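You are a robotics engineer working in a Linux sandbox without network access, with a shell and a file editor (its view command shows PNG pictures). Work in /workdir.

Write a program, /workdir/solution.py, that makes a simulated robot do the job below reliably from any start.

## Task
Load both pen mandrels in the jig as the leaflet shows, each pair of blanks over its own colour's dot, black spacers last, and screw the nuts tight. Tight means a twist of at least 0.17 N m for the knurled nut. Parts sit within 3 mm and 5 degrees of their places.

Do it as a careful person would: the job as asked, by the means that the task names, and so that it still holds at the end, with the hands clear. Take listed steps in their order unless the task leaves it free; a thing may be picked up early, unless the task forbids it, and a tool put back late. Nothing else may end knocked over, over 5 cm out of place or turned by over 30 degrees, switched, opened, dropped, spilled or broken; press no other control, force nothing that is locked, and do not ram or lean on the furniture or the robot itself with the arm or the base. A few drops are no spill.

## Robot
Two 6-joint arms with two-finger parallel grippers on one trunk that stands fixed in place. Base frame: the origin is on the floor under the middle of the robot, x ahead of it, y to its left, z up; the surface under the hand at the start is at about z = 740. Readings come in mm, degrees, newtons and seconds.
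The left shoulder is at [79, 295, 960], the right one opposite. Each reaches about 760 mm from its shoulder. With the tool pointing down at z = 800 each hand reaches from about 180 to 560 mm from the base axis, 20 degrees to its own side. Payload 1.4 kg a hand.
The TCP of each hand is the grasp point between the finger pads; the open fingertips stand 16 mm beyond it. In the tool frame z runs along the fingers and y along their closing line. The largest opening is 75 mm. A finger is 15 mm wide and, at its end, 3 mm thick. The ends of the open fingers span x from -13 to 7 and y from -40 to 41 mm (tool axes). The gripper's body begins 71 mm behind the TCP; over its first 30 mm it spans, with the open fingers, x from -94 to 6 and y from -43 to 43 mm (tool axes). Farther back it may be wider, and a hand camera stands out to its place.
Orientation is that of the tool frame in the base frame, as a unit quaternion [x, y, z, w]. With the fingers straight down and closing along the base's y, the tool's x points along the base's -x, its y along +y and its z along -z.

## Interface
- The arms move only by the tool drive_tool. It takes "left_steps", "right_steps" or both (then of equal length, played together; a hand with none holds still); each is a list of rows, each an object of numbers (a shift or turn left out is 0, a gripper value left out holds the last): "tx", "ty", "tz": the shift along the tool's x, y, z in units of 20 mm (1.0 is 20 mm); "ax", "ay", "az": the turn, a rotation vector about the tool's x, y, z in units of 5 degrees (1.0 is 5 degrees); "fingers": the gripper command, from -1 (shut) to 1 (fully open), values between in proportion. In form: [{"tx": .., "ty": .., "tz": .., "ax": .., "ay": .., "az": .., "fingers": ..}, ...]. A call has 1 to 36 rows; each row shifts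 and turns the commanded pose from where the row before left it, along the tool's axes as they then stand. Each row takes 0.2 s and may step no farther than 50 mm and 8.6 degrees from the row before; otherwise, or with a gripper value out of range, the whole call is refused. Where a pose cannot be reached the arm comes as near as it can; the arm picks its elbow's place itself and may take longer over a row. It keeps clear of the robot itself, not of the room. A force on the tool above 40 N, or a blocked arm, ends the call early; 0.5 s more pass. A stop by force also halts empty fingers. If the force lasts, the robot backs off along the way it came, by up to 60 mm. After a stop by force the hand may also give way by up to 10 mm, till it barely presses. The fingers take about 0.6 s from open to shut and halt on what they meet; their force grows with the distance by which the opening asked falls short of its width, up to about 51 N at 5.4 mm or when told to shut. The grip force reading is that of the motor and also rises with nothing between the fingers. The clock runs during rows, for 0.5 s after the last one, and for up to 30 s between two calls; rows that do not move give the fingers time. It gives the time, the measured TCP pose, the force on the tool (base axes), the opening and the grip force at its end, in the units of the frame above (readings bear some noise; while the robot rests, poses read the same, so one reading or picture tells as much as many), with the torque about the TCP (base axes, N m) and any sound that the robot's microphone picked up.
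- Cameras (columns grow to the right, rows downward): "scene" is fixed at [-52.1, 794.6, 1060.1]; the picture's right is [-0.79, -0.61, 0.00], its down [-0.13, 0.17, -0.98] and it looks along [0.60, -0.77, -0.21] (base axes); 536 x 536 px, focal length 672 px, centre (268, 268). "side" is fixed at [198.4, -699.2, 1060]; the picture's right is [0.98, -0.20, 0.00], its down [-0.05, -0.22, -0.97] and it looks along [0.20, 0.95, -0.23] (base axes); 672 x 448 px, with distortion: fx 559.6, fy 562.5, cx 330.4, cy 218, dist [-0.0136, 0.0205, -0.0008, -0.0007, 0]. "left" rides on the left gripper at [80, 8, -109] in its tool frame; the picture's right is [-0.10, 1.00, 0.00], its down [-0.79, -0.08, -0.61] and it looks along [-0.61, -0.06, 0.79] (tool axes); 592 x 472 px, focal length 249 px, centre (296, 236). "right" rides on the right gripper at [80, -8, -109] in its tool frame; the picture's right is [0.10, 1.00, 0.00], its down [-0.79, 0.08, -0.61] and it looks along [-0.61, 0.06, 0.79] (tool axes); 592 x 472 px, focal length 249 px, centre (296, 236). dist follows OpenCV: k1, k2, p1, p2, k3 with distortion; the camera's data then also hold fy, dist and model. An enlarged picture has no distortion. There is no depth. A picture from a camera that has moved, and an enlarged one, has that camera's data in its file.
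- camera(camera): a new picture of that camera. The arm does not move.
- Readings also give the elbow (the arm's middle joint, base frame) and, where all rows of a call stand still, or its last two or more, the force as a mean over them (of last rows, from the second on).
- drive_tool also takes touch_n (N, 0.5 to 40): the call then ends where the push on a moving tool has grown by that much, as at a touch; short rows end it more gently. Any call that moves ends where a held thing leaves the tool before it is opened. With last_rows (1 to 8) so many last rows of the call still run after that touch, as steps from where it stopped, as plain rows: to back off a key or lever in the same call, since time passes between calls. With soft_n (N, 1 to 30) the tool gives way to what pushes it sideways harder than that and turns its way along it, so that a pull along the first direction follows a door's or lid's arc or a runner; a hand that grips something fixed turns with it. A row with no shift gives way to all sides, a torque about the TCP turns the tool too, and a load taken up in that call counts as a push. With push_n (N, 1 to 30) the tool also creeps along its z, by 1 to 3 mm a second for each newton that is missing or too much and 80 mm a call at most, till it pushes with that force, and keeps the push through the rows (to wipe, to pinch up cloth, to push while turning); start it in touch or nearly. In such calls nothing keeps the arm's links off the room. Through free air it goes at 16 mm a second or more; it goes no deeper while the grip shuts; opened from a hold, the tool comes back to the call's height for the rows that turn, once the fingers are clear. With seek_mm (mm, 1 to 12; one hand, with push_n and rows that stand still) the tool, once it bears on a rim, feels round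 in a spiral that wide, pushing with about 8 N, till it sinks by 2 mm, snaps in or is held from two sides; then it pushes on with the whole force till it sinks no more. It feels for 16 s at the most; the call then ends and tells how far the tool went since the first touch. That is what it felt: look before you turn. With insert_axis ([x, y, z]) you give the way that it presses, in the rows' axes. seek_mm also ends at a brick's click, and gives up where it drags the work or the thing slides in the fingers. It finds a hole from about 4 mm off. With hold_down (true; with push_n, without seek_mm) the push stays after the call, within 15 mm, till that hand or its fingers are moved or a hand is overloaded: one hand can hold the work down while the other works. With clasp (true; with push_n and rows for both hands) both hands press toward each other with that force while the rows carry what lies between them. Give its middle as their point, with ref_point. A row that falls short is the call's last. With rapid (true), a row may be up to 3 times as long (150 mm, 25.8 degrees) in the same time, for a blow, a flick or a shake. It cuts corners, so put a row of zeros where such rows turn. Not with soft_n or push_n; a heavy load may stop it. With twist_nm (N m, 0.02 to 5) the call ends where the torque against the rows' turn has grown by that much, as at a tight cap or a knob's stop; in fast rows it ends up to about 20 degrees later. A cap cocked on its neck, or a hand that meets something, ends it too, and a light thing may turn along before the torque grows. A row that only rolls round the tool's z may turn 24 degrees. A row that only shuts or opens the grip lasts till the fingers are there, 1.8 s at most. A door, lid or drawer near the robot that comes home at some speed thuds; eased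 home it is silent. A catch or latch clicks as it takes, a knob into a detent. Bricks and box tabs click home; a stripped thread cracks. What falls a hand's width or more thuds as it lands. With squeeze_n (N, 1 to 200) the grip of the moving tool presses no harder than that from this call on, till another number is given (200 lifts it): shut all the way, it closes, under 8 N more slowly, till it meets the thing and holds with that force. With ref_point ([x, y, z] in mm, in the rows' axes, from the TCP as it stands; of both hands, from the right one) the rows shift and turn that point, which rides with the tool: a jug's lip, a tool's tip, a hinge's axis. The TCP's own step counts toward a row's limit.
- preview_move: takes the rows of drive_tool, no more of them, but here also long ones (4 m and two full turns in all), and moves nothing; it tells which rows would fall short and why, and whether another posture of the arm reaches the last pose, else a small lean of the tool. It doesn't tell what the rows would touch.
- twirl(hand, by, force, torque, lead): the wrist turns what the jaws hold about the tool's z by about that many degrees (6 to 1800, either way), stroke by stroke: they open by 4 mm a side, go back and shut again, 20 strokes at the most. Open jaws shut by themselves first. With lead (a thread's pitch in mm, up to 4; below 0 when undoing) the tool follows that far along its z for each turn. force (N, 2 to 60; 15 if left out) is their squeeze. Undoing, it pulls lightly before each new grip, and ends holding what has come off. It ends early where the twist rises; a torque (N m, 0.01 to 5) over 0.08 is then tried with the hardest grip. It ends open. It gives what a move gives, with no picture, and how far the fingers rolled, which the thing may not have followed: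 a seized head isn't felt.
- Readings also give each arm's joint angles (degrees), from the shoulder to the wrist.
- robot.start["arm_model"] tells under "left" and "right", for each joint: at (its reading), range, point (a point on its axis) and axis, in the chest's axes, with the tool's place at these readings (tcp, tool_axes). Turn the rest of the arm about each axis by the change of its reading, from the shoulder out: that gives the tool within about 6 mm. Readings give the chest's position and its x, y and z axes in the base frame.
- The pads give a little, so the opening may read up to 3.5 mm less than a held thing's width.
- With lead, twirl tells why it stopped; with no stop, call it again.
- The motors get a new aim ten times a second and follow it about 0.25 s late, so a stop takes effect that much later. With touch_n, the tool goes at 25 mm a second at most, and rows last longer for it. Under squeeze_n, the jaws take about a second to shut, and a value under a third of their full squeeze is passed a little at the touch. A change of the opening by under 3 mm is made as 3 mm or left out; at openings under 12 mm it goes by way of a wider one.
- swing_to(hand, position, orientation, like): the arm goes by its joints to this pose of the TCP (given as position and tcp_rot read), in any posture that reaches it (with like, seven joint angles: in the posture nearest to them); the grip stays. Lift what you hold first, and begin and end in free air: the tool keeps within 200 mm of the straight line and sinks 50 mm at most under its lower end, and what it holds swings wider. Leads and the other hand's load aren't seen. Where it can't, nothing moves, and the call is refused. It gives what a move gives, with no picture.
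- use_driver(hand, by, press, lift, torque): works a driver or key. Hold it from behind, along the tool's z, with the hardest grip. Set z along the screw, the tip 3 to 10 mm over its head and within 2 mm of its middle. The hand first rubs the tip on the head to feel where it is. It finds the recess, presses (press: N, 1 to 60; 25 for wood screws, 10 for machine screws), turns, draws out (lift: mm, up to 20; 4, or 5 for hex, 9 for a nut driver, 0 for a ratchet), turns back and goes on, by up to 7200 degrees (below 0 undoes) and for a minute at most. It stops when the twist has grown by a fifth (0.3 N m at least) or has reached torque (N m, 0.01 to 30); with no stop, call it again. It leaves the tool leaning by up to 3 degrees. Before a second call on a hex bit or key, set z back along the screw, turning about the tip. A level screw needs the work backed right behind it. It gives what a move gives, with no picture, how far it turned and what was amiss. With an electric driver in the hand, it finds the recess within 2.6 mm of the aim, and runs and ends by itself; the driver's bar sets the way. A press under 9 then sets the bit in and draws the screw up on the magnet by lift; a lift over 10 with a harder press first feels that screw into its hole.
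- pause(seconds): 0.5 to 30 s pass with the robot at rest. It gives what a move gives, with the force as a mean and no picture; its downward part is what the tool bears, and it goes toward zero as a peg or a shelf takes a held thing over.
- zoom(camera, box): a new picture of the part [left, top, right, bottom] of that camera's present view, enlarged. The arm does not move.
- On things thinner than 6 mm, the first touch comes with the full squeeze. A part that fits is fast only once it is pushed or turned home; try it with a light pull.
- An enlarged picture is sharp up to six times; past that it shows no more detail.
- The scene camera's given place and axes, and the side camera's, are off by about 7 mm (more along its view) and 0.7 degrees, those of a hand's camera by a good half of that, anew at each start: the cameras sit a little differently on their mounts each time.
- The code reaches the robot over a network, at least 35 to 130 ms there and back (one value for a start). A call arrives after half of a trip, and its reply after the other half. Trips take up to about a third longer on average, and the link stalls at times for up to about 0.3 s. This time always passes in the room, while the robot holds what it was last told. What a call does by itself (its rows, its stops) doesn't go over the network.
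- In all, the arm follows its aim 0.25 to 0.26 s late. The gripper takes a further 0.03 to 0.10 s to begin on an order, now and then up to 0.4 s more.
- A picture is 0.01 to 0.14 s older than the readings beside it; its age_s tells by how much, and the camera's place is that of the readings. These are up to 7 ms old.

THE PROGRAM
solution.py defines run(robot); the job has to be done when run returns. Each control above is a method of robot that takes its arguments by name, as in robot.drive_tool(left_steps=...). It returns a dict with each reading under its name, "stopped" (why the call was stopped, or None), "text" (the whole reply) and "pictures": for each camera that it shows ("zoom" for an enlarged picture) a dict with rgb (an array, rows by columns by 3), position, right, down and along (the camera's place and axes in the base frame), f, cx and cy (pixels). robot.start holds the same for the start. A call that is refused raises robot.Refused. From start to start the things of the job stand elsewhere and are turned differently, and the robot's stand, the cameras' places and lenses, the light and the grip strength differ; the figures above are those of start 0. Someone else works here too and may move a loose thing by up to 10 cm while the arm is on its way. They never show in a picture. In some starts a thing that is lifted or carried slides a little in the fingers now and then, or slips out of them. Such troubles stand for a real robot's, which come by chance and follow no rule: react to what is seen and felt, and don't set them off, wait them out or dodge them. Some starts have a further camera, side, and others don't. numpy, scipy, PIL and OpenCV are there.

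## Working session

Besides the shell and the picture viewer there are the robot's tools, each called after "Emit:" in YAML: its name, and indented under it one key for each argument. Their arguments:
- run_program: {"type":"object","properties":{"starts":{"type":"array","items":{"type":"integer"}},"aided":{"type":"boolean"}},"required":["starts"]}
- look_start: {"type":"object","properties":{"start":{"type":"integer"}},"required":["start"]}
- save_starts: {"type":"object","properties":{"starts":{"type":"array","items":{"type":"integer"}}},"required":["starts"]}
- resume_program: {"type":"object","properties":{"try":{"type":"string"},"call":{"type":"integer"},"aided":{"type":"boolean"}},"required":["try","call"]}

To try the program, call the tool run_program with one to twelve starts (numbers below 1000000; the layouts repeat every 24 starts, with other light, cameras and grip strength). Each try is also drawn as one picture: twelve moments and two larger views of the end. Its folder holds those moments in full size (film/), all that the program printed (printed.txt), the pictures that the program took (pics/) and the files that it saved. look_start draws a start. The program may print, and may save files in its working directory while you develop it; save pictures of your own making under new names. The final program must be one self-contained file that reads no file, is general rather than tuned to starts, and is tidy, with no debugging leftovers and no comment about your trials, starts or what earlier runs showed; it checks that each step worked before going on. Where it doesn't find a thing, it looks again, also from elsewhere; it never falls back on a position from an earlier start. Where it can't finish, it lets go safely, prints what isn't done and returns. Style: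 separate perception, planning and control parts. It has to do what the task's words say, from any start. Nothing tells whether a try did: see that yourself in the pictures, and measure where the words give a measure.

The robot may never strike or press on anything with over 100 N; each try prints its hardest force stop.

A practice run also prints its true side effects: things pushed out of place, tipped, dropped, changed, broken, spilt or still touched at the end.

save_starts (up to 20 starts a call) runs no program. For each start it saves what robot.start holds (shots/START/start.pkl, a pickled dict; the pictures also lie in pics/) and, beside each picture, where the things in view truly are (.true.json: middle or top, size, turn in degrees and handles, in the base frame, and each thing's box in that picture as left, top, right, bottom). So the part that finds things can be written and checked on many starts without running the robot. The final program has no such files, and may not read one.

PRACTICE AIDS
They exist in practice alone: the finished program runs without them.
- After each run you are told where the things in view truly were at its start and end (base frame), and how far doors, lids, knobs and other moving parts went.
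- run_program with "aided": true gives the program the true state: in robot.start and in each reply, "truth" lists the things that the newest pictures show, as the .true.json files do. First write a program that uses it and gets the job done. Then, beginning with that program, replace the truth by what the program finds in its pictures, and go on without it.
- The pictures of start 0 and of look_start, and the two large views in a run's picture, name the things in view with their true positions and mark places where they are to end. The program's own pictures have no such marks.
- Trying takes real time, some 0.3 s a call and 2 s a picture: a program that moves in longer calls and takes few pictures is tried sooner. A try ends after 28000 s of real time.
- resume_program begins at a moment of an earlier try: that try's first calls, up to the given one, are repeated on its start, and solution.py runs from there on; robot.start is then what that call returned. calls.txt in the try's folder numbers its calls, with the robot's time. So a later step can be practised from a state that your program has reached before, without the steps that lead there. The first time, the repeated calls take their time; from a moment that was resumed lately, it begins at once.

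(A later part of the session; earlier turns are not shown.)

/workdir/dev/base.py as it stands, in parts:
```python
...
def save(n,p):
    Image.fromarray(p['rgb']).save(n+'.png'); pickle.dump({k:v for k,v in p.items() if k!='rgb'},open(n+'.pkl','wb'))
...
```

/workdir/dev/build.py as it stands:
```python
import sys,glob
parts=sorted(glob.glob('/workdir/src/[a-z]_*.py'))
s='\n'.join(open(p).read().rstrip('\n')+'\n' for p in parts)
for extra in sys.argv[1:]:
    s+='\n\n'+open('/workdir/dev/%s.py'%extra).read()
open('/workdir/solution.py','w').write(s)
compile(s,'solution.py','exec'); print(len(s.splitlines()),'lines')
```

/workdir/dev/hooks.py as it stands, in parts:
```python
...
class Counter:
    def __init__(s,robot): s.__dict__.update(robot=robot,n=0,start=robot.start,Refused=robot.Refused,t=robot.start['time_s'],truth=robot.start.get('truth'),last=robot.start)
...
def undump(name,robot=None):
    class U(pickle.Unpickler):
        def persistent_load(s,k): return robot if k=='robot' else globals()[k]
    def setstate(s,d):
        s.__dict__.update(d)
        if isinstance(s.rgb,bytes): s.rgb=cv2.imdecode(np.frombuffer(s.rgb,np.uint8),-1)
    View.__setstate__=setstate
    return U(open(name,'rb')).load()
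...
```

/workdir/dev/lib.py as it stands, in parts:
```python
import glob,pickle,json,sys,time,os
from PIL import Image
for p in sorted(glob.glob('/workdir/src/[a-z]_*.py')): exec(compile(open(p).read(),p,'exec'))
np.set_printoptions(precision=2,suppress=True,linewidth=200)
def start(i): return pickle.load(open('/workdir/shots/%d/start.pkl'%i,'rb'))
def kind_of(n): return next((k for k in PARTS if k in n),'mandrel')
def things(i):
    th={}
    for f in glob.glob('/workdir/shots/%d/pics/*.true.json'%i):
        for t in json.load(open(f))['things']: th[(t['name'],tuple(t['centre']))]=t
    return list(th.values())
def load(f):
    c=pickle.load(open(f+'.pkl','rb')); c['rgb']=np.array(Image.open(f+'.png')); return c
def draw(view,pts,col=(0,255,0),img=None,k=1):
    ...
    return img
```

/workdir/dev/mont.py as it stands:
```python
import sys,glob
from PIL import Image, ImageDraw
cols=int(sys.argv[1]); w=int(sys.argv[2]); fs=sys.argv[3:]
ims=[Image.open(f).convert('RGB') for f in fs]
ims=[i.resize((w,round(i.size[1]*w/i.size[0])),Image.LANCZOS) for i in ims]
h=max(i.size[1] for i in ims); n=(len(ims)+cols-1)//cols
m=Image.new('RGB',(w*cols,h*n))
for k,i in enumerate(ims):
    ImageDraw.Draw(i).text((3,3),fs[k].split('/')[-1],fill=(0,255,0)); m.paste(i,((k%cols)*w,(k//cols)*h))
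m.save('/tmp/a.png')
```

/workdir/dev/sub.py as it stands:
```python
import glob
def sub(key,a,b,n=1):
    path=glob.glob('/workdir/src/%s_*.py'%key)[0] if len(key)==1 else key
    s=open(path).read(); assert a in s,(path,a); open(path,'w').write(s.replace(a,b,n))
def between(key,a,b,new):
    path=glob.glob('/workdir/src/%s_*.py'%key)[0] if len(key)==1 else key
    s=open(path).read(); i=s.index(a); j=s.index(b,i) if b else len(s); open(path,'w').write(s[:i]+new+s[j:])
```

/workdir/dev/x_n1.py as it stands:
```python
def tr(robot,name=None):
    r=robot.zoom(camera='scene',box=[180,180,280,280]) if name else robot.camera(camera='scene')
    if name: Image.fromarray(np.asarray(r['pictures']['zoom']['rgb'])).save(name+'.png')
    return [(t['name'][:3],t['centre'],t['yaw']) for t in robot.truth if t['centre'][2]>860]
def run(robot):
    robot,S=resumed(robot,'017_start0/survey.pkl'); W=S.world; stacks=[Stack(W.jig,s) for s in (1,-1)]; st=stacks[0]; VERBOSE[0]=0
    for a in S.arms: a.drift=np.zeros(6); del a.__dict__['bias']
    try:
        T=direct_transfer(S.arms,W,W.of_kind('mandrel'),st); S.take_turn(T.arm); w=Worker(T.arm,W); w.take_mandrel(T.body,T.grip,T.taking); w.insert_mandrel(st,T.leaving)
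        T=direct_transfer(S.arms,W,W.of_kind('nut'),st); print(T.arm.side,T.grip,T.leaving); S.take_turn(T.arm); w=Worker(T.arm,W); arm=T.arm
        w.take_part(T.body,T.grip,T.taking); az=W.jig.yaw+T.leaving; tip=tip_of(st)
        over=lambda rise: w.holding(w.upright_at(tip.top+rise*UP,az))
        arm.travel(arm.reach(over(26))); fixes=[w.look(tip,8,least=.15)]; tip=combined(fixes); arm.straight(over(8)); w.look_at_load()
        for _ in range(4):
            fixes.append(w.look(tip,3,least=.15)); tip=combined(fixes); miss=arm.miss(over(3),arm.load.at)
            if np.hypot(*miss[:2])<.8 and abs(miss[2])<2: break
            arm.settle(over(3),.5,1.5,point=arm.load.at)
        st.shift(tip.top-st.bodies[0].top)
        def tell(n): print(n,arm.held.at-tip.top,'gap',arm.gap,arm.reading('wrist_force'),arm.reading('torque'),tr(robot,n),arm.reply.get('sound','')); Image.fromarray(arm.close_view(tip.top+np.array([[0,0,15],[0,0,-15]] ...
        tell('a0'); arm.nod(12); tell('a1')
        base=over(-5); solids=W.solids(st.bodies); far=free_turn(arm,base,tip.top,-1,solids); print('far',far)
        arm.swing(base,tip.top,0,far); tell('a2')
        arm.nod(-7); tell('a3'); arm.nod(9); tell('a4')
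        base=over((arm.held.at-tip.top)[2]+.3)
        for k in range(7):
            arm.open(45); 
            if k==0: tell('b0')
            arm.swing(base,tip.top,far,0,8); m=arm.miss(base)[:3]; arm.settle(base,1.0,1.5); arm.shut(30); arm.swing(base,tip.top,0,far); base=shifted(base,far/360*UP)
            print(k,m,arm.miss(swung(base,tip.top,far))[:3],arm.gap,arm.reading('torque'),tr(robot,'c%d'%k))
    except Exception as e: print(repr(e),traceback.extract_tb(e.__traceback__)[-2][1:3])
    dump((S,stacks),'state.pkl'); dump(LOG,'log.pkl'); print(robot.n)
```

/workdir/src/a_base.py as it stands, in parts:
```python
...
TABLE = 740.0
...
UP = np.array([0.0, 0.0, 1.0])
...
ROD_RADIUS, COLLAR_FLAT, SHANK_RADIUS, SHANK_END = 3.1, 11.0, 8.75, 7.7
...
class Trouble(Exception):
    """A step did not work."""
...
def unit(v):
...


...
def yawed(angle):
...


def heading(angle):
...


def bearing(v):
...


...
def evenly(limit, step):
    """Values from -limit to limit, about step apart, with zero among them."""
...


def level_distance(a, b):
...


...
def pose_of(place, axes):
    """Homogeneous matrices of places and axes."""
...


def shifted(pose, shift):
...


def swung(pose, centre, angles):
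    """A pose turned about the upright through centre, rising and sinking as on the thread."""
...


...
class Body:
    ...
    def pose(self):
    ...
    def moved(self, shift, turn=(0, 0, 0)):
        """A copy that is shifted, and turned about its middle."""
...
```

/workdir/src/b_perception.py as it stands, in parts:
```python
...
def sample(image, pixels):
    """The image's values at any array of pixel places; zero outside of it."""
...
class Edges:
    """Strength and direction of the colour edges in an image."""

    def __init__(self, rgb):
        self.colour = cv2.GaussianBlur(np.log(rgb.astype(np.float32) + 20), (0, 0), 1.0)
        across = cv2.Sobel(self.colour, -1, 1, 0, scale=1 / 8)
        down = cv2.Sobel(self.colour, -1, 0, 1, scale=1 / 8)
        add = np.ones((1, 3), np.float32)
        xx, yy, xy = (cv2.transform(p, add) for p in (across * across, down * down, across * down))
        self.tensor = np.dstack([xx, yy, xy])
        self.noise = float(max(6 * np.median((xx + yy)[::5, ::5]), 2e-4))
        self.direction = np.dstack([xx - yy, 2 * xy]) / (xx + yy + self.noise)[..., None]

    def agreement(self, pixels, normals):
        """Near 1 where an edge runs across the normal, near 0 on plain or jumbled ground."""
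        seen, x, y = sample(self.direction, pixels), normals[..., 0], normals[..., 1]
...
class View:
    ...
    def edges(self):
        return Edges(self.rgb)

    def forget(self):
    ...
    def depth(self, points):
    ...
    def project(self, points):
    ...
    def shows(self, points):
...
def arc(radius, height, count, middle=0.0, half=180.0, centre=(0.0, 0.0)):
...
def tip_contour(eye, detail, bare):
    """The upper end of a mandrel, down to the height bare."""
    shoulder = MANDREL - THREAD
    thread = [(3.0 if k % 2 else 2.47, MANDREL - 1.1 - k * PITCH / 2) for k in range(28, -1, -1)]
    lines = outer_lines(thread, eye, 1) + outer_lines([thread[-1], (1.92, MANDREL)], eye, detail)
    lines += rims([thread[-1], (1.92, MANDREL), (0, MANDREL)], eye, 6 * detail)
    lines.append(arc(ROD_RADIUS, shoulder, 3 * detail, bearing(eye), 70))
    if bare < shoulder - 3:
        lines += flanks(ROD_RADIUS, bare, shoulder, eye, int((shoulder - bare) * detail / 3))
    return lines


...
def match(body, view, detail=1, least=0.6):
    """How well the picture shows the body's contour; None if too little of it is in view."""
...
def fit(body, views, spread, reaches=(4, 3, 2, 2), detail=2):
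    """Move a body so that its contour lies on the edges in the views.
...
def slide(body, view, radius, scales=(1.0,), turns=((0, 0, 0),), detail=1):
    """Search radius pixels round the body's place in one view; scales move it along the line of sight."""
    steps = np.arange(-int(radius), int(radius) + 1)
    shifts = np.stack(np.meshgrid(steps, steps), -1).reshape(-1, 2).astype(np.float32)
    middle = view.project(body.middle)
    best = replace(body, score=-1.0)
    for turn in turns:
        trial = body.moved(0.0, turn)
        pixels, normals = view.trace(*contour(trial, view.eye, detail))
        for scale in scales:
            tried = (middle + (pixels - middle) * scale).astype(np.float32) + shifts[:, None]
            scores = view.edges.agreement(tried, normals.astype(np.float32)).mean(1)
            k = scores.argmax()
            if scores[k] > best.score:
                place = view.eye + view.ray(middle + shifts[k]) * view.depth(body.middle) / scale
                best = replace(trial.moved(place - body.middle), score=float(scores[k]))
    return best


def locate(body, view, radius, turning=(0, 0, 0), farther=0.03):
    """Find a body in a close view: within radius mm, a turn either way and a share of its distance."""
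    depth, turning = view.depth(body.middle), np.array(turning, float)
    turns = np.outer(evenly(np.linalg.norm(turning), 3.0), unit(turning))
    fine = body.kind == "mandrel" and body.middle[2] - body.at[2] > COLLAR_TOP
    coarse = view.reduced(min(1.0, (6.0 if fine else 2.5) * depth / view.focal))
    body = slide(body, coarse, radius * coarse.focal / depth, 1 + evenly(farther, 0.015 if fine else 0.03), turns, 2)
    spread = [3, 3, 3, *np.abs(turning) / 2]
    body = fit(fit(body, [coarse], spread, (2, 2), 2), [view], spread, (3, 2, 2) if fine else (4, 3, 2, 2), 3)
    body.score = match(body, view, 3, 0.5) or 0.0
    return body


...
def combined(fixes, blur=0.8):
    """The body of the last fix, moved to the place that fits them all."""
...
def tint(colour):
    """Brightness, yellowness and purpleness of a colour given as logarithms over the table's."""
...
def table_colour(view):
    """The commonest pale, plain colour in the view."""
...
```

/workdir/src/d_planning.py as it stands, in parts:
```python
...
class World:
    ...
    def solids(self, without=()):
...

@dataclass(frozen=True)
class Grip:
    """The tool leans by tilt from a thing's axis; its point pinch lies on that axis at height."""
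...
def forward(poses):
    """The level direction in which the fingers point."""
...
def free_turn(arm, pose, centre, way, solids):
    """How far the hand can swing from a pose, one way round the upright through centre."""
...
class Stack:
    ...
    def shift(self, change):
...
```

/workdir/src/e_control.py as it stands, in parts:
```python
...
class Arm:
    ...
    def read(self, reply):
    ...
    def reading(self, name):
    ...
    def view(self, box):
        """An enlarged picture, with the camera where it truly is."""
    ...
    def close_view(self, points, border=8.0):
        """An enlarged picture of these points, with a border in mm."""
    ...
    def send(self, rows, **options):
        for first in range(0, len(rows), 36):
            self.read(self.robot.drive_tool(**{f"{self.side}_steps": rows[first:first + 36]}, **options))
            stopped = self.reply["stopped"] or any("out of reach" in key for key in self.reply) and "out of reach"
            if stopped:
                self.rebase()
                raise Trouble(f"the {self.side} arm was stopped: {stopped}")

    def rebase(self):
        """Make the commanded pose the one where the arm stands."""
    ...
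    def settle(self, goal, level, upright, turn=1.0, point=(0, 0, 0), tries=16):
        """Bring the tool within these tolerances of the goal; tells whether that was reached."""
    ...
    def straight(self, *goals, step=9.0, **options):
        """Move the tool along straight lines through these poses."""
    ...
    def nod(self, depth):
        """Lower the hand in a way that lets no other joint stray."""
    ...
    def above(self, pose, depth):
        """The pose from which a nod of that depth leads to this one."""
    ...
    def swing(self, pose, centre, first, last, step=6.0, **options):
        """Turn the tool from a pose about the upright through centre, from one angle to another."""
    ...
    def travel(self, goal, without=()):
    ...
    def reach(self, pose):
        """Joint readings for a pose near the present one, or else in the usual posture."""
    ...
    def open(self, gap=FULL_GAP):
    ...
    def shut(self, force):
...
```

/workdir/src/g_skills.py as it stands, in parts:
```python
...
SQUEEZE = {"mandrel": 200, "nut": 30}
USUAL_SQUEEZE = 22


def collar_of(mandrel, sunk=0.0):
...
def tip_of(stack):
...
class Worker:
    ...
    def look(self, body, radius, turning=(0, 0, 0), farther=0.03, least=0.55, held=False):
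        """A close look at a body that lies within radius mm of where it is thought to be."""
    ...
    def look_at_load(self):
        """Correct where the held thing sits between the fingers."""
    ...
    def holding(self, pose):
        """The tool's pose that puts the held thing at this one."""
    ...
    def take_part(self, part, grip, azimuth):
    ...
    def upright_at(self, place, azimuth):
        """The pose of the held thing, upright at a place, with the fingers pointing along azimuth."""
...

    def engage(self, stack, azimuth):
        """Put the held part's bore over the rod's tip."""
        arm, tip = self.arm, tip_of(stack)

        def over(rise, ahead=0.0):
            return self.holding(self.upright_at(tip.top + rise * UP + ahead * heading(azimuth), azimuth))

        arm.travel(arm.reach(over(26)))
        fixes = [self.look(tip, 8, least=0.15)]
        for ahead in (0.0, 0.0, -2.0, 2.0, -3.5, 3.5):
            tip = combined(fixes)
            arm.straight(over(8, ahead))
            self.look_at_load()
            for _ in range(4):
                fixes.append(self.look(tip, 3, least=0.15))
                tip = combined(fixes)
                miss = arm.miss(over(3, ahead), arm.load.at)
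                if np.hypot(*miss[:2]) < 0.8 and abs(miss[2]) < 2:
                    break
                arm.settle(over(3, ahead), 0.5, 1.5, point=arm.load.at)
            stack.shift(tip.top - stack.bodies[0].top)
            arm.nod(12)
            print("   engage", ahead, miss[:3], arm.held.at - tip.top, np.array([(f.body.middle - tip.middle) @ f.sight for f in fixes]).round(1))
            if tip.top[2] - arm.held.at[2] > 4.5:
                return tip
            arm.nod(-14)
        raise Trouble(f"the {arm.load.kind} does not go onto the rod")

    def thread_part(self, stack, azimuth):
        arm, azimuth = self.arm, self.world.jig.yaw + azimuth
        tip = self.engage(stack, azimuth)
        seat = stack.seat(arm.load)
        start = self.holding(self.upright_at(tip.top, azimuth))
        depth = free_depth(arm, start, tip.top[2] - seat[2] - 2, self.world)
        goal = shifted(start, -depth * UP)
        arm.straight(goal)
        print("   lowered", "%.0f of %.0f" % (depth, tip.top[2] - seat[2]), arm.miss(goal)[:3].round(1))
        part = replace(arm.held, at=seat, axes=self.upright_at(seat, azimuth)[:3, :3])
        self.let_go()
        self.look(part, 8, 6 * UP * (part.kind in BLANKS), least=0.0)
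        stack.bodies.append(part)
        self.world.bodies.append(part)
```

View /tmp/a.png

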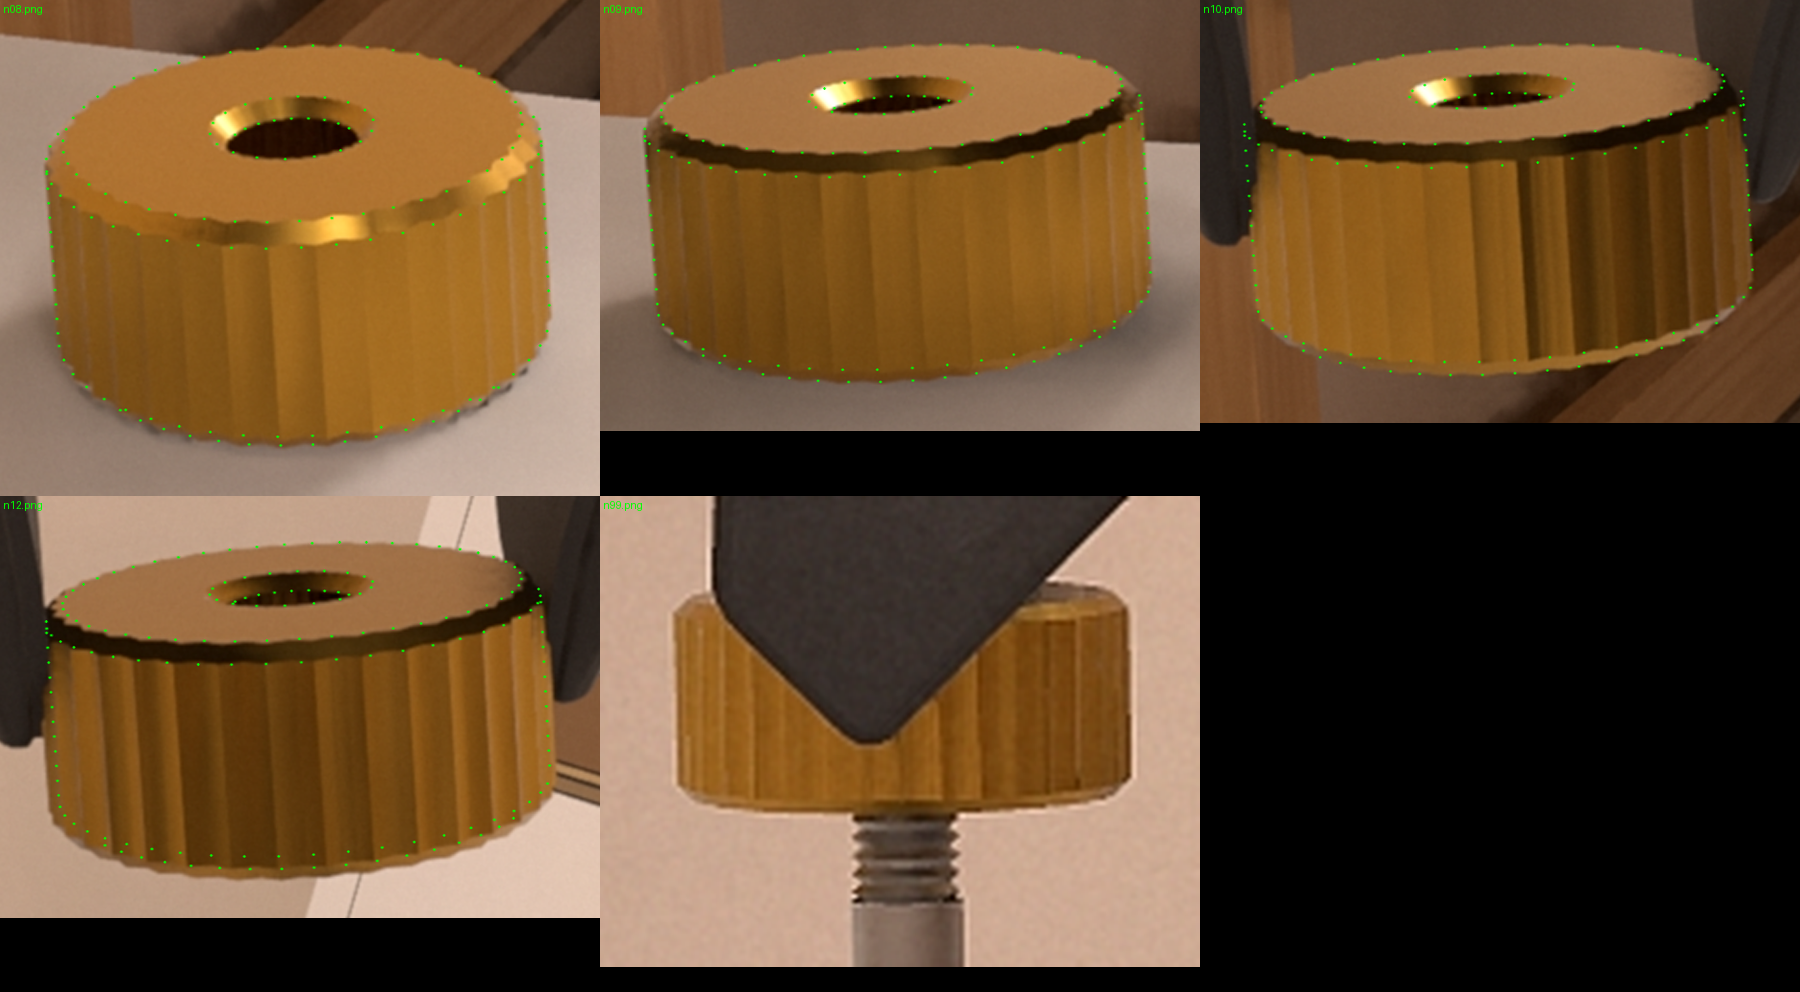

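```bash
cd /workdir && python3 - <<'E'
exec(open('dev/sub.py').read())
between('b','''    body = slide(body, coarse, radius''','''@dataclass
class Fix''','''    rough = slide(body, coarse, radius * coarse.focal / depth, 1 + evenly(farther, 0.015 if fine else 0.03), turns, 2)
    spread = [3, 3, 3, *np.abs(turning) / 2]
    starts = [fit(rough, [coarse], spread, (2, 2), 2)]
    ray = (starts[0].middle - view.eye) / view.depth(starts[0].middle)
    starts += [starts[0].moved(view.eye + ray * (depth + change) - starts[0].middle) for change in (-2.5, 0, 2.5)]
    found = [fit(start, [view], spread, (3, 2, 2), 3) for start in starts]
    for trial in found:
        trial.score = match(trial, view, 3, 0.5) or 0.0
    return max(found, key=lambda trial: trial.score)


''')
sub('b','''    middle = view.project(body.middle)
    best = replace(body, score=-1.0)''','''    middle = view.project(body.middle)
    direction = view.edges.direction
    best = replace(body, score=-1.0)''')
sub('b','''    direction = view.edges.direction
''','')
sub('b','''    def __init__(self, rgb):
        self.colour''','''    def __init__(self, rgb, mask):
        self.colour''')
sub('b','''(xx + yy + self.noise)[..., None]
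''','''(xx + yy + self.noise)[..., None]
        if mask is not None:
            self.direction[mask > 0] = 0
''')
sub('b','return Edges(self.rgb)','return Edges(self.rgb, self.mask)')
sub('b','lines.append(arc(ROD_RADIUS, shoulder, 3 * detail, bearing(eye), 70))','lines.append(arc(ROD_RADIUS, shoulder, 5 * detail, bearing(eye), 70))')
E
cat > /tmp/l.py <<'E'
exec(open('/workdir/dev/lib.py').read()); exec(open('/workdir/dev/hooks.py').read())
for r in ('024','027'):
  L=undump('runs/%s_start0/log.pkl'%r)
  for l in L:
    if l[0]=='see':
        t=time.time(); f=locate(l[2],l[4],*l[5],**l[6]); s=unit(l[2].middle-l[4].eye); d0=l[3].middle-l[2].middle; d=f.middle-l[2].middle
        print(l[1],l[2].kind,'old %.1f %.2f new %.1f %.2f across %.1f  %.2fs'%(d0@s,l[3].score,d@s,f.score,np.linalg.norm(np.cross(d-d0,s)),time.time()-t))
E
python3 /tmp/l.py
```

```text
  see 1 mandrel [0.59 0.07 2.86] [-0.  -0.  -4.7] 0.64
1 mandrel old 3.8 0.60 new 0.1 0.64 across 0.5  0.17s
  see 2 mandrel [-5.8   1.87 -0.06] [ 0. -0.  5.] 0.72
2 mandrel old -5.9 0.72 new -5.9 0.72 across 0.0  0.05s
  see 3 mandrel [ 0.14 -0.04  0.88] [ 0. -0.  0.] 0.75
3 mandrel old -0.6 0.75 new -0.1 0.75 across 0.1  0.05s
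  see 4 socket [1.67 1.   1.22] [0. 0. 0.] 0.89
4 socket old 0.1 0.89 new 0.4 0.89 across 0.1  0.04s
  see 5 socket [0.02 1.35 1.72] [0. 0. 0.] 0.92
5 socket old 1.4 0.89 new -0.8 0.92 across 0.1  0.04s
  see 6 mandrel [ 0.27 -0.14 -1.46] [ 0. -0.  0.] 0.75
6 mandrel old 0.6 0.74 new 0.7 0.75 across 0.0  0.05s
  see 7 mandrel [-0.5  -0.11  2.13] [ 0.  -0.  -2.3] 0.82
7 mandrel old -0.4 0.81 new -0.8 0.82 across 0.0  0.08s
  see 8 mandrel [0.33 1.88 1.82] [ 0.   0.  -2.9] 0.83
8 mandrel old 1.0 0.82 new 0.6 0.83 across 0.0  0.14s
  see 9 mandrel [-3.29 -0.93 -0.37] [0.  0.  3.6] 0.77
9 mandrel old -3.3 0.77 new -3.3 0.77 across 0.0  0.05s
  see 10 mandrel [0.91 0.27 1.03] [0. 0. 0.] 0.85
10 mandrel old 0.6 0.85 new 0.6 0.85 across 0.0  0.05s
  see 11 socket [0.55 0.33 0.85] [0. 0. 0.] 0.93
11 socket old -0.0 0.93 new -0.3 0.93 across 0.0  0.04s
  see 12 socket [2.06 0.4  2.15] [0. 0. 0.] 0.83
12 socket old 0.6 0.83 new 0.4 0.83 across 0.0  0.04s
  see 13 mandrel [ 0.51  0.48 -1.53] [0. 0. 0.] 0.82
13 mandrel old 0.5 0.82 new 0.5 0.82 across 0.0  0.05s
  see 14 mandrel [1.04 0.22 0.36] [ 0.  -0.   0.2] 0.84
14 mandrel old 1.0 0.84 new 0.5 0.84 across 0.0  0.09s
  see 15 steel [ 0.75 -0.88  1.68] [-0. -0. -0.] 0.77
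15 steel old 0.5 0.77 new 0.4 0.77 across 0.0  0.04s
  see 16 steel [0.4  1.27 0.34] [-0. -0. -0.] 0.73
16 steel old -1.1 0.72 new -1.0 0.73 across 0.0  0.03s
  see 17 steel [0.12 1.78 0.41] [-0. -0.  0.] 0.70
17 steel old -1.6 0.70 new -1.6 0.70 across 0.0  0.03s
  see 18 mandrel [-0.93  0.4  -3.13] [-0.  0.  0.] 0.63
18 mandrel old 0.9 0.61 new 0.6 0.63 across 0.0  0.19s
  see 19 steel [ 0.07 -0.09 -0.87] [ 0. -0. -0.] 0.68
19 steel old 0.2 0.68 new 0.3 0.68 across 0.0  0.03s
  see 20 mandrel [-0.28 -0.83  0.13] [ 0. -0.  0.] 0.63
20 mandrel old 0.0 0.62 new 0.0 0.63 across 0.0  0.07s
  see 21 steel [-0.09  0.48  3.83] [ 0. -0.  0.] 0.62
21 steel old -1.0 0.61 new -1.9 0.62 across 0.0  0.04s
  see 22 steel [-0.68 -0.05  0.53] [-0.  0. -0.] 0.86
22 steel old -0.1 0.87 new -0.7 0.86 across 0.0  0.04s
  see 23 steel [ 1.87  1.04 -0.32] [ 0. -0. -0.] 0.41
23 steel old 1.9 0.41 new 2.1 0.41 across 0.0  0.03s
  see 24 steel [0.1  0.25 0.6 ] [-0. -0. -0.] 0.65
24 steel old -0.0 0.65 new 0.1 0.65 across 0.0  0.04s
  see 25 mandrel [ 0.22 -0.09 -4.19] [ 0.  0. -0.] 0.33
25 mandrel old 1.7 0.28 new 2.2 0.33 across 0.0  0.19s
  see 26 mandrel [-2.04  0.73  2.99] [ 0.  -0.  -5.9] 0.64
1 mandrel old 1.8 0.62 new -2.6 0.64 across 0.3  0.13s
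  see 27 mandrel [-3.49  0.63 -0.3 ] [ 0.  -0.   2.5] 0.72
2 mandrel old -3.4 0.72 new -3.4 0.72 across 0.0  0.05s
  see 28 mandrel [-0.12  0.08  1.7 ] [ 0. -0.  0.] 0.75
3 mandrel old -0.6 0.75 new -0.6 0.75 across 0.0  0.04s
  see 29 socket [-0.43  1.44  2.17] [0. 0. 0.] 0.91
4 socket old -1.6 0.91 new -1.9 0.91 across 0.0  0.04s
  see 30 socket [-0.12  1.09  1.67] [0. 0. 0.] 0.90
5 socket old -0.6 0.90 new -0.9 0.90 across 0.0  0.03s
  see 31 mandrel [ 0.35  0.01 -1.31] [ 0. -0. -0.] 0.72
6 mandrel old 0.9 0.72 new 0.7 0.72 across 0.0  0.04s
  see 32 mandrel [ 3.76 -0.87  1.15] [ 0.  -0.   3.1] 0.76
7 mandrel old 3.6 0.76 new 3.6 0.76 across 0.0  0.09s
  see 33 nut [ 1.47 -0.51 -0.26] [0. 0. 0.] 0.77
8 nut old 1.7 0.77 new 1.1 0.77 across 0.0  0.04s
  see 34 nut [0.74 0.05 0.01] [ 0. -0. -0.] 0.80
9 nut old 0.2 0.80 new 0.3 0.80 across 0.0  0.03s
  see 35 nut [0.17 1.18 0.14] [0. 0. 0.] 0.65
10 nut old -1.0 0.65 new -1.0 0.65 across 0.0  0.03s
  see 36 mandrel [ 0.76  1.16 -2.75] [0. 0. 0.] 0.58
11 mandrel old 2.1 0.56 new 2.4 0.58 across 0.0  0.14s
  see 37 nut [-0.75  0.2  -0.61] [-0.  0.  0.] 0.72
12 nut old 4.2 0.63 new -0.3 0.72 across 0.2  0.03s
  see 38 mandrel [ 0.34  0.65 -0.13] [ 0.  0. -0.] 0.76
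13 mandrel old 0.9 0.74 new 0.7 0.76 across 0.0  0.06s
  see 39 mandrel [-0.29 -1.57  0.46] [0. 0. 0.] 0.84
14 mandrel old 0.3 0.60 new -1.2 0.84 across 2.8  0.06s
  see 40 mandrel [-0.17  0.11  2.69] [0. 0. 0.] 0.84
15 mandrel old -1.1 0.84 new -1.0 0.84 across 0.0  0.06s
  see 41 mandrel [-0.73 -1.17  0.16] [ 0.  0. -0.] 0.84
16 mandrel old -0.2 0.59 new -1.3 0.84 across 1.8  0.06s
```

```bash
cd /workdir && python3 - <<'E'
exec(open('dev/sub.py').read())
between('g','''    def engage(self''','''    def thread_part(''','''    def aim_at_tip(self, stack, azimuth, offset, fixes):
        """Hold the part over the rod, from where a nod puts it on the tip."""
        arm = self.arm
        for attempt in range(6):
            tip = combined(fixes)
            ready = arm.above(self.holding(self.upright_at(tip.top + offset, azimuth)), READY)
            miss = arm.miss(ready, arm.load.at)
            if attempt == 0:
                arm.straight(ready)
                self.look_at_load()
            elif np.hypot(*miss[:2]) < 0.8 and abs(miss[2]) < 2.5:
                break
            else:
                arm.settle(ready, 0.5, 2.0, point=arm.load.at)
            fixes.append(self.look(tip, 3, least=0.15))
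        stack.shift(tip.top - stack.bodies[0].top)

    def engage(self, stack, azimuth):
        """Put the held part's bore over the rod's tip."""
        arm, tip = self.arm, tip_of(stack)
        arm.travel(arm.reach(self.holding(self.upright_at(tip.top + 26 * UP, azimuth))))
        fixes = [self.look(tip, 8, least=0.15)]
        for ahead in (0.0, 0.0, -2.0, 2.0, -3.5, 3.5):
            self.aim_at_tip(stack, azimuth, ahead * heading(azimuth), fixes)
            top = stack.bodies[0].top
            arm.nod(arm.held.at[2] - top[2] + 9)
            print("   engage", ahead, arm.held.at - top, np.array([(f.body.top - top) @ f.sight for f in fixes]).round(1))
            if top[2] - arm.held.at[2] > 4.5:
                return
            arm.nod(-14)
        raise Trouble(f"the {arm.load.kind} does not go onto the rod")

''')
sub('g','''        tip = self.engage(stack, azimuth)
        seat = stack.seat(arm.load)''','''        self.engage(stack, azimuth)
        tip, seat = stack.bodies[0], stack.seat(arm.load)''')
sub('g','USUAL_SQUEEZE = 22\n','USUAL_SQUEEZE = 22\nREADY = 7.0                                              # over the tip, which a held part then leaves in sight\n')
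between('dev/x_n1.py','        w.take_part(','    except Exception','''        w.take_part(T.body,T.grip,T.taking); az=W.jig.yaw+T.leaving; w.engage(st,az); tip=st.bodies[0]; load=arm.load
        over=lambda rise: pose_of(tip.top+rise*UP,yawed(az-bearing(forward(np.linalg.inv(load.pose)))))@np.linalg.inv(load.pose)
        held=lambda: (arm.pose@load.pose)[:3,3]-tip.top
        def tell(n): print(n,held(),'gap',arm.gap,arm.reading('wrist_force'),arm.reading('torque'),tr(robot,n),[v for k,v in arm.reply.items() if 'sound' in k or 'heard' in k]); Image.fromarray(arm.close_view(tip.top+np.array([[0,0,15],[0,0,-15]]),14).rgb[::-1,::-1]).save('h_'+n+'.png')
        tell('a1'); arm.nod(6); tell('a2'); arm.nod(5); tell('a3')
        base=over(held()[2]); solids=W.solids(st.bodies); far=free_turn(arm,base,tip.top,-1,solids); print('far',far)
        arm.swing(base,tip.top,0,far); tell('a4')
        base=over(held()[2]+.3)
        for k in range(22):
            arm.open(45); 
            arm.swing(base,tip.top,far,0,8); m=arm.miss(base)[:3]; arm.settle(base,1.5,2); arm.shut(30); arm.swing(base,tip.top,0,far); base=shifted(base,far/360*UP)
            print(k,m.round(1),arm.miss(swung(base,tip.top,far)).round(1),arm.gap,arm.reading('torque')[2],tr(robot,'c%d'%k)[::2],[v for k,v in arm.reply.items() if 'sound' in k or 'heard' in k])
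''')
sub('dev/x_n1.py','box=[180,180,280,280]','box=[180,160,270,250]')
sub('dev/x_n1.py',"(t['name'][:3],t['centre'],t['yaw'])","(*t['centre'],t['yaw'])")
E
python3 dev/build.py hooks x_n1
```

```text
2065 lines
```

Emit:
resume_program:
  try: "runs/017_start0"
  call: 71
  aided: true

```text
start 0: the program ran to its end; ended at 543 s after 173 calls; force stops 0; side effects: pm nut1 is still touched; picture: runs/028_start0/film.png
truly, at the start (base frame, mm): pen mandrel middle [486.0, 350.0, 871.0], turned -90.0 degrees; steel bushing middle [390.0, 17.0, 745.0], turned -148.0 degrees; purple pen blank middle [404.0, 116.0, 765.0], turned -113.0 degrees; brass bushing middle [403.0, -38.0, 746.0], turned -87.0 degrees; purple pen blank middle [300.0, 341.0, 765.0], turned -142.0 degrees; steel bushing middle [318.0, -14.0, 745.0], turned 45.0 degrees; black spacer middle [289.0, -52.0, 748.0], turned -99.0 degrees; pen mandrel middle [554.0, 350.0, 871.0], turned -90.0 degrees; steel bushing middle [366.0, -24.0, 745.0], turned 74.0 degrees; yellow pen blank middle [395.0, 262.0, 765.0], turned 150.0 degrees; brass bushing middle [395.0, 177.0, 746.0], turned -77.0 degrees; yellow pen blank middle [338.0, 39.0, 765.0], turned -7.0 degrees; steel bushing middle [334.0, 80.0, 745.0], turned -108.0 degrees; black spacer middle [454.0, -39.0, 748.0], turned -95.0 degrees; knurled nut middle [298.0, -175.0, 745.0], turned 119.0 degrees; knurled nut middle [407.0, -80.0, 745.0], turned -141.0 degrees
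truly, at the end (base frame, mm): pen mandrel middle [492.0, 157.0, 871.0], turned -90.0 degrees; steel bushing middle [390.0, 17.0, 745.0], turned -148.0 degrees; purple pen blank middle [404.0, 116.0, 765.0], turned -113.0 degrees; brass bushing middle [403.0, -38.0, 746.0], turned -87.0 degrees; purple pen blank middle [300.0, 341.0, 765.0], turned -142.0 degrees; steel bushing middle [318.0, -14.0, 745.0], turned 45.0 degrees; black spacer middle [289.0, -52.0, 748.0], turned -99.0 degrees; pen mandrel middle [554.0, 350.0, 871.0], turned -90.0 degrees; steel bushing middle [366.0, -24.0, 745.0], turned 74.0 degrees; yellow pen blank middle [395.0, 262.0, 765.0], turned 150.0 degrees; brass bushing middle [395.0, 177.0, 746.0], turned -77.0 degrees; yellow pen blank middle [338.0, 39.0, 765.0], turned -7.0 degrees; steel bushing middle [334.0, 80.0, 745.0], turned -108.0 degrees; black spacer middle [454.0, -39.0, 748.0], turned -95.0 degrees; knurled nut middle [494.0, 161.0, 980.0], turned -141.0 degrees; knurled nut middle [407.0, -80.0, 745.0], turned -141.0 degrees
0.77  -0.84 -10.62] gap 23.8 [-2.7  0.4  0.8] [-0.04  0.   -0.02] [(490.0, 155.0, 871.0, -90.0), (554.0, 350.0, 871.0, -90.0), (490.0, 154.0, 985.0, -141.0)] []
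far -129.0
a4 [ -0.42  -2.68 -10.27] gap 23.8 [-5.1 -1.2 -2.4] [-0.05 -0.02  0.04] [(490.0, 155.0, 871.0, -94.0), (554.0, 350.0, 871.0, -90.0), (490.0, 155.0, 985.0, 90.0)] []
0 [ 0.2  0.9 -0.1] [ 2.2  2.1 -1.3  0.  -0.1 -0.4] 23.8 0.05 [(490.0, 154.0, 871.0, -94.0), (489.0, 154.0, 985.0, -38.0)] []
1 [-0.1  1.3 -0. ] [-1.2  2.4 -1.1  0.1  0.4 -0. ] 22.6 0.08 [(491.0, 154.0, 871.0, -93.0), (492.0, 153.0, 984.0, -160.0)] []
2 [0.1 0.  0.8] [ 1.6  2.3 -1.5 -0.2 -0.4 -0.1] 22.6 0.08 [(490.0, 155.0, 871.0, -94.0), (489.0, 154.0, 984.0, 71.0)] []
3 [-0.6  0.9  0.9] [ 1.3  1.7 -1.1 -0.2 -0.4 -0.3] 23.0 0.05 [(490.0, 155.0, 871.0, -94.0), (490.0, 154.0, 984.0, -58.0)] []
4 [-0.4  0.4  1.3] [ 2.   1.8  0.1 -0.  -0.3 -0.5] 23.8 0.07 [(490.0, 155.0, 871.0, -94.0), (489.0, 155.0, 983.0, 173.0)] []
5 [-0.5  0.1  1. ] [ 1.7  2.5  0.  -0.1 -0.4 -0.1] 24.2 0.01 [(490.0, 155.0, 871.0, -94.0), (489.0, 154.0, 983.0, 45.0)] []
6 [-0.1  0.8  1.8] [ 1.3  2.4  0.7 -0.3 -0.5 -0.2] 23.8 0.05 [(490.0, 155.0, 871.0, -94.0), (490.0, 154.0, 982.0, -84.0)] []
7 [-0.2  0.4  2.2] [ 0.4  2.1  0.4 -0.1 -0.1 -0.2] 23.4 0.02 [(490.0, 155.0, 871.0, -94.0), (491.0, 155.0, 982.0, 149.0)] []
8 [-0.3  0.9  2. ] [ 1.4  2.8  1.3 -0.2 -0.3 -0.2] 22.6 0.06 [(490.0, 154.0, 871.0, -94.0), (490.0, 153.0, 982.0, 21.0)] []
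9 [-0.7  1.   2.3] [-0.2  2.5  1.5 -0.2 -0.3 -0.3] 22.6 0.05 [(490.0, 155.0, 871.0, -94.0), (491.0, 155.0, 981.0, -109.0)] []
10 [-1.1  0.9  2.4] [ 0.6  3.   0.2  0.  -0.3 -0.4] 23.0 0.05 [(490.0, 155.0, 871.0, -94.0), (490.0, 154.0, 981.0, 122.0)] []
11 [-1.9  0.9  2.4] [ 1.   3.1  0.6  0.  -0.5 -0.3] 23.8 0.06 [(490.0, 154.0, 871.0, -94.0), (490.0, 154.0, 981.0, -7.0)] []
12 [-1.9  0.7  2.6] [ 0.9  2.7  0.1  0.3 -0.5 -0.3] 24.2 0.03 [(490.0, 155.0, 871.0, -94.0), (490.0, 154.0, 980.0, -136.0)] []
13 [-1.9  0.7  2.5] [ 0.7  3.5 -0.5  0.2 -0.4 -0.2] 23.8 0.02 [(490.0, 154.0, 871.0, -94.0), (490.0, 153.0, 980.0, 96.0)] []
14 [-2.5  0.9  2.7] [ 0.2  3.2  0.4  0.4 -0.3 -0.2] 23.4 0.02 [(490.0, 154.0, 871.0, -94.0), (491.0, 153.0, 980.0, -32.0)] []
15 [-2.9  0.8  3. ] [-2.2  1.6  1.2 -0.3 -0.6 -1.5] 23.4 0.43 [(491.0, 155.0, 871.0, -94.0), (493.0, 156.0, 980.0, -145.0)] []
Trouble('the left arm was stopped: stopped in row 20 (left hand): the held thing left the tool; the commanded pose is now the measured one') (1503, 'drive')
173
```

```bash
cd /workdir && head -c 1500 runs/028_start0/printed.txt; python3 - <<'E'
exec(open('dev/sub.py').read())
between('dev/x_n1.py',"        tell('a1')",'    except Exception','''        arm.nod(6)
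        base=over(held()[2]); solids=W.solids(st.bodies); far=free_turn(arm,base,tip.top,-1,solids); print('far',far)
        arm.swing(base,tip.top,0,far)
        base=over(held()[2]-1); stops=0
        for k in range(22):
            arm.open(45); 
            arm.swing(base,tip.top,far,0,8); m=arm.miss(base)[:3]
            if k%5==4: robot.swing_to(hand=arm.side,position=arm.command[:3,3].tolist(),orientation=Rotation.from_matrix(arm.command[:3,:3]).as_quat().tolist()); arm.read(robot.last); print('resync',arm.miss(base)[:3])
            arm.settle(base,1.5,2); arm.shut(30)
            if stops==0:
                try: arm.swing(base,tip.top,0,far,6 if k<13 else 3,twist_nm=.15); far2=far
                except Trouble as e: print(e,arm.miss(base)[5],arm.reading('torque'),list(arm.reply.keys())[-6:]); stops+=1
                print(k,m.round(1),arm.reading('torque')[2],tr(robot)[::2][-1])
            else:
                for a in range(0,-22,-2):
                    arm.swing(base,tip.top,a,a-2); print(a-2,arm.miss(base)[5].round(1),arm.reading('torque')[2],[(t[0],t[1],t[3]) for t in tr(robot)[::2]],arm.reply['text'].split('chest axes')[1].split('\\n')[1:])
                    if arm.reading('torque')[2]>.4: break
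                arm.open(45); print(tr(robot)); break
            base=shifted(base,far/360*UP)
            if stops: far=-arm.miss(base)[5]
''')
sub('e','''                self.rebase()
                raise Trouble(f"the {self.side} arm was stopped: {stopped}")''','''                print("   stop", self.reading("torque"), self.reading("wrist_force"))
                self.rebase()
                raise Trouble(f"the {self.side} arm was stopped: {stopped}")''')
E
python3 dev/build.py hooks x_n1
```

```text
left Grip(tilt=45, height=8.2, pinch=(1.5, 0, 12), cost=0.0) 40.0
   pick [ 0.3   0.14 -0.84]
   engage 0.0 [ 0.12 -0.51 -7.74] [ 0.3  0.6 -0.3 -0.3]
a1 [ 0.12 -0.51 -7.74] gap 23.8 [-2.1  1.1 -0.9] [ 0.02  0.04 -0.01] [(490.0, 155.0, 871.0, -90.0), (554.0, 350.0, 871.0, -90.0), (490.0, 154.0, 988.0, -141.0)] []
a2 [  0.6   -0.69 -10.47] gap 23.8 [-1.9  2.1  0. ] [-0.02  0.03 -0.03] [(490.0, 155.0, 871.0, -90.0), (554.0, 350.0, 871.0, -90.0), (490.0, 154.0, 985.0, -141.0)] []
a3 [  0.77  -0.84 -10.62] gap 23.8 [-2.7  0.4  0.8] [-0.04  0.   -0.02] [(490.0, 155.0, 871.0, -90.0), (554.0, 350.0, 871.0, -90.0), (490.0, 154.0, 985.0, -141.0)] []
far -129.0
a4 [ -0.42  -2.68 -10.27] gap 23.8 [-5.1 -1.2 -2.4] [-0.05 -0.02  0.04] [(490.0, 155.0, 871.0, -94.0), (554.0, 350.0, 871.0, -90.0), (490.0, 155.0, 985.0, 90.0)] []
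0 [ 0.2  0.9 -0.1] [ 2.2  2.1 -1.3  0.  -0.1 -0.4] 23.8 0.05 [(490.0, 154.0, 871.0, -94.0), (489.0, 154.0, 985.0, -38.0)] []
1 [-0.1  1.3 -0. ] [-1.2  2.4 -1.1  0.1  0.4 -0. ] 22.6 0.08 [(491.0, 154.0, 871.0, -93.0), (492.0, 153.0, 984.0, -160.0)] []
2 [0.1 0.  0.8] [ 1.6  2.3 -1.5 -0.2 -0.4 -0.1] 22.6 0.08 [(490.0, 155.0, 871.0, -94.0), (489.0, 154.0, 984.0, 71.0)] []
3 [-0.6  0.9  0.9] [ 1.3  1.7 -1.1 -0.2 -0.4 -0.3] 23.0 0.05 [(490.0, 155.0, 871.0, -94.0), (490.0, 154.0, 984.0, -58.0)] []
4 [-0.4  0.4  1.3] [ 2.   1.8  0.1 -0.  -0.3 -0.5] 23.8 0.07 [(490.0, 155.0, 871.0, -94.0), (489.0, 155.0, 983.0, 173.0)] []
5 [-0.5  0.1  1. ] [ 1.7  2.5  0.  -0.1 -0.4 -0.1] 24.2078 lines
```

Emit:
resume_program:
  try: "runs/017_start0"
  call: 71
  aided: true

```text
start 0: the program ran to its end; ended at 574 s after 176 calls; force stops 0; side effects: none; picture: runs/029_start0/film.png
truly, at the start (base frame, mm): pen mandrel middle [486.0, 350.0, 871.0], turned -90.0 degrees; steel bushing middle [390.0, 17.0, 745.0], turned -148.0 degrees; purple pen blank middle [404.0, 116.0, 765.0], turned -113.0 degrees; brass bushing middle [403.0, -38.0, 746.0], turned -87.0 degrees; purple pen blank middle [300.0, 341.0, 765.0], turned -142.0 degrees; steel bushing middle [318.0, -14.0, 745.0], turned 45.0 degrees; black spacer middle [289.0, -52.0, 748.0], turned -99.0 degrees; pen mandrel middle [554.0, 350.0, 871.0], turned -90.0 degrees; steel bushing middle [366.0, -24.0, 745.0], turned 74.0 degrees; yellow pen blank middle [395.0, 262.0, 765.0], turned 150.0 degrees; brass bushing middle [395.0, 177.0, 746.0], turned -77.0 degrees; yellow pen blank middle [338.0, 39.0, 765.0], turned -7.0 degrees; steel bushing middle [334.0, 80.0, 745.0], turned -108.0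 degrees; black spacer middle [454.0, -39.0, 748.0], turned -95.0 degrees; knurled nut middle [298.0, -175.0, 745.0], turned 119.0 degrees; knurled nut middle [407.0, -80.0, 745.0], turned -141.0 degrees
truly, at the end (base frame, mm): pen mandrel middle [490.0, 155.0, 871.0], turned -90.0 degrees; steel bushing middle [390.0, 17.0, 745.0], turned -148.0 degrees; purple pen blank middle [404.0, 116.0, 765.0], turned -113.0 degrees; brass bushing middle [403.0, -38.0, 746.0], turned -87.0 degrees; purple pen blank middle [300.0, 341.0, 765.0], turned -142.0 degrees; steel bushing middle [318.0, -14.0, 745.0], turned 45.0 degrees; black spacer middle [289.0, -52.0, 748.0], turned -99.0 degrees; pen mandrel middle [554.0, 350.0, 871.0], turned -90.0 degrees; steel bushing middle [366.0, -24.0, 745.0], turned 74.0 degrees; yellow pen blank middle [395.0, 262.0, 765.0], turned 150.0 degrees; brass bushing middle [395.0, 177.0, 746.0], turned -77.0 degrees; yellow pen blank middle [338.0, 39.0, 765.0], turned -7.0 degrees; steel bushing middle [334.0, 80.0, 745.0], turned -108.0 degrees; black spacer middle [454.0, -39.0, 748.0], turned -95.0 degrees; knurled nut middle [490.0, 155.0, 979.0], turned -142.0 degrees; knurled nut middle [407.0, -80.0, 745.0], turned -141.0 degrees
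left Grip(tilt=45, height=8.2, pinch=(1.5, 0, 12), cost=0.0) 40.0
   pick [ 0.1   1.91 -0.3 ]
   engage 0.0 [ 0.63 -0.58 -9.86] [ 0.2  0.  -0.1  0.1]
far -129.0
0 [-1.2  2.  -1.8] 0.04 (490.0, 153.0, 985.0, -39.0)
1 [-0.8  2.  -0.8] 0.06 (490.0, 154.0, 984.0, -167.0)
2 [-1.6  1.7 -0.1] 0.03 (490.0, 153.0, 984.0, 66.0)
3 [ 0.2  1.5 -0.5] 0.08 (490.0, 155.0, 984.0, -65.0)
resync [-0.93  1.47  0.44]
4 [-0.7  1.9  1. ] 0.05 (490.0, 156.0, 983.0, 166.0)
5 [-0.4  0.2 -0.1] 0.05 (489.0, 155.0, 983.0, 37.0)
6 [-0.  -0.4  0. ] 0.0 (489.0, 154.0, 982.0, -91.0)
7 [-0.   0.7  0.8] 0.01 (489.0, 155.0, 982.0, 140.0)
8 [-0.5  0.6 -0.1] 0.06 (490.0, 153.0, 982.0, 12.0)
resync [0.34 0.27 0.35]
9 [-0.4  0.6  0.9] 0.04 (489.0, 155.0, 981.0, -114.0)
10 [-0.3 -0.   0.2] 0.06 (490.0, 155.0, 981.0, 116.0)
11 [ 0.5  0.  -0. ] 0.02 (490.0, 155.0, 981.0, -14.0)
12 [ 0.3 -0.1  0.4] 0.06 (489.0, 155.0, 980.0, -143.0)
13 [0.2 0.1 0.8] 0.04 (489.0, 154.0, 980.0, 89.0)
resync [ 0.68  0.61 -0.2 ]
14 [-0.1  1.2 -0.6] 0.05 (489.0, 155.0, 980.0, -40.0)
   stop [ 0.02 -0.09  0.13] [1.5 0.3 0.3]
the left arm was stopped: stopped in row 7 (left hand): the torque grew by the amount asked; the commanded pose is now the measured one 121.32972565696679 [ 0.06 -0.02  0.18] ['right_joint angles', 'right_elbow', 'chest position', 'chest axes', 'truth', 'pictures']
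15 [ 0.1 -0.6 -0.4] 0.18 (491.0, 157.0, 979.0, -147.0)
-2 1.1 0.27 [(490.0, 155.0, -94.0), (490.0, 156.0, -147.0)] []
-4 3.1 0.33 [(490.0, 155.0, -94.0), (490.0, 156.0, -147.0)] []
-6 5.1 0.31 [(490.0, 155.0, -94.0), (490.0, 155.0, -147.0)] []
-8 6.8 0.27 [(490.0, 155.0, -94.0), (490.0, 155.0, -147.0)] []
-10 8.8 0.22 [(490.0, 155.0, -94.0), (490.0, 155.0, -147.0)] []
-12 10.9 0.21 [(490.0, 155.0, -94.0), (490.0, 155.0, -147.0)] []
-14 13.3 0.2 [(490.0, 155.0, -94.0), (490.0, 155.0, -147.0)] []
-16 15.5 0.18 [(490.0, 155.0, -94.0), (490.0, 155.0, -147.0)] []
-18 17.4 0.15 [(490.0, 155.0, -94.0), (491.0, 155.0, -147.0)] []
-20 19.8 0.13 [(490.0, 155.0, -94.0), (490.0, 155.0, -147.0)] []
-22 21.9 0.05 [(490.0, 155.0, -90.0), (490.0, 155.0, -142.0)] []
[(490.0, 155.0, 871.0, -90.0), (554.0, 350.0, 871.0, -90.0), (490.0, 155.0, 979.0, -142.0)]
176
```

```bash
cd /workdir && cat > dev/ev_floor.py <<'E'
exec(open('/workdir/dev/lib.py').read()); exec(open('/workdir/dev/hooks.py').read())
for n,d in enumerate(sys.argv[1:]):
    S=undump(d+'/survey.pkl'); cells=np.stack(np.meshgrid(np.arange(850,150,-3.),np.arange(750,-750,-3.),[TABLE],indexing='ij'),-1)[:,:,0]
    cols=[];ok=[]
    for s in S.shots:
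        v=s.view; px=v.project(cells); sh=v.shows(cells)&(px[...,1]<v.size[1]*.8)&(level_distance(cells,v.eye)<2.5*(v.eye[2]-TABLE)); c=sample(v.edges.colour,px)-table_colour(v); v.forget(); cols.append(np.where(sh[...,None],c,np.nan))
    cols=np.array(cols); import warnings; warnings.simplefilter('ignore')
    med=np.nan_to_num(np.nanmedian(cols,0),nan=-3); l,y,p=tint(cols); bare=(l>-.55)&(np.abs(y)<.17)&(np.abs(p)<.08); cnt=(~np.isnan(l)).sum(0)
    a=np.clip(np.exp(med)*170,0,255).astype(np.uint8); b=np.dstack([255*((cnt>0)&(bare.sum(0)==0)),200*bare.sum(0)/np.maximum(cnt,1),np.minimum(cnt,4)*30]).astype(np.uint8)
    Image.fromarray(np.vstack([a,b])).save('/tmp/f%02d.png'%n)
E
rm -f /tmp/f??.png; python3 dev/ev_floor.py runs/017_start0 runs/017_start2; python3 dev/mont.py 2 800 /tmp/f??.png
```

```text
(no output)
```

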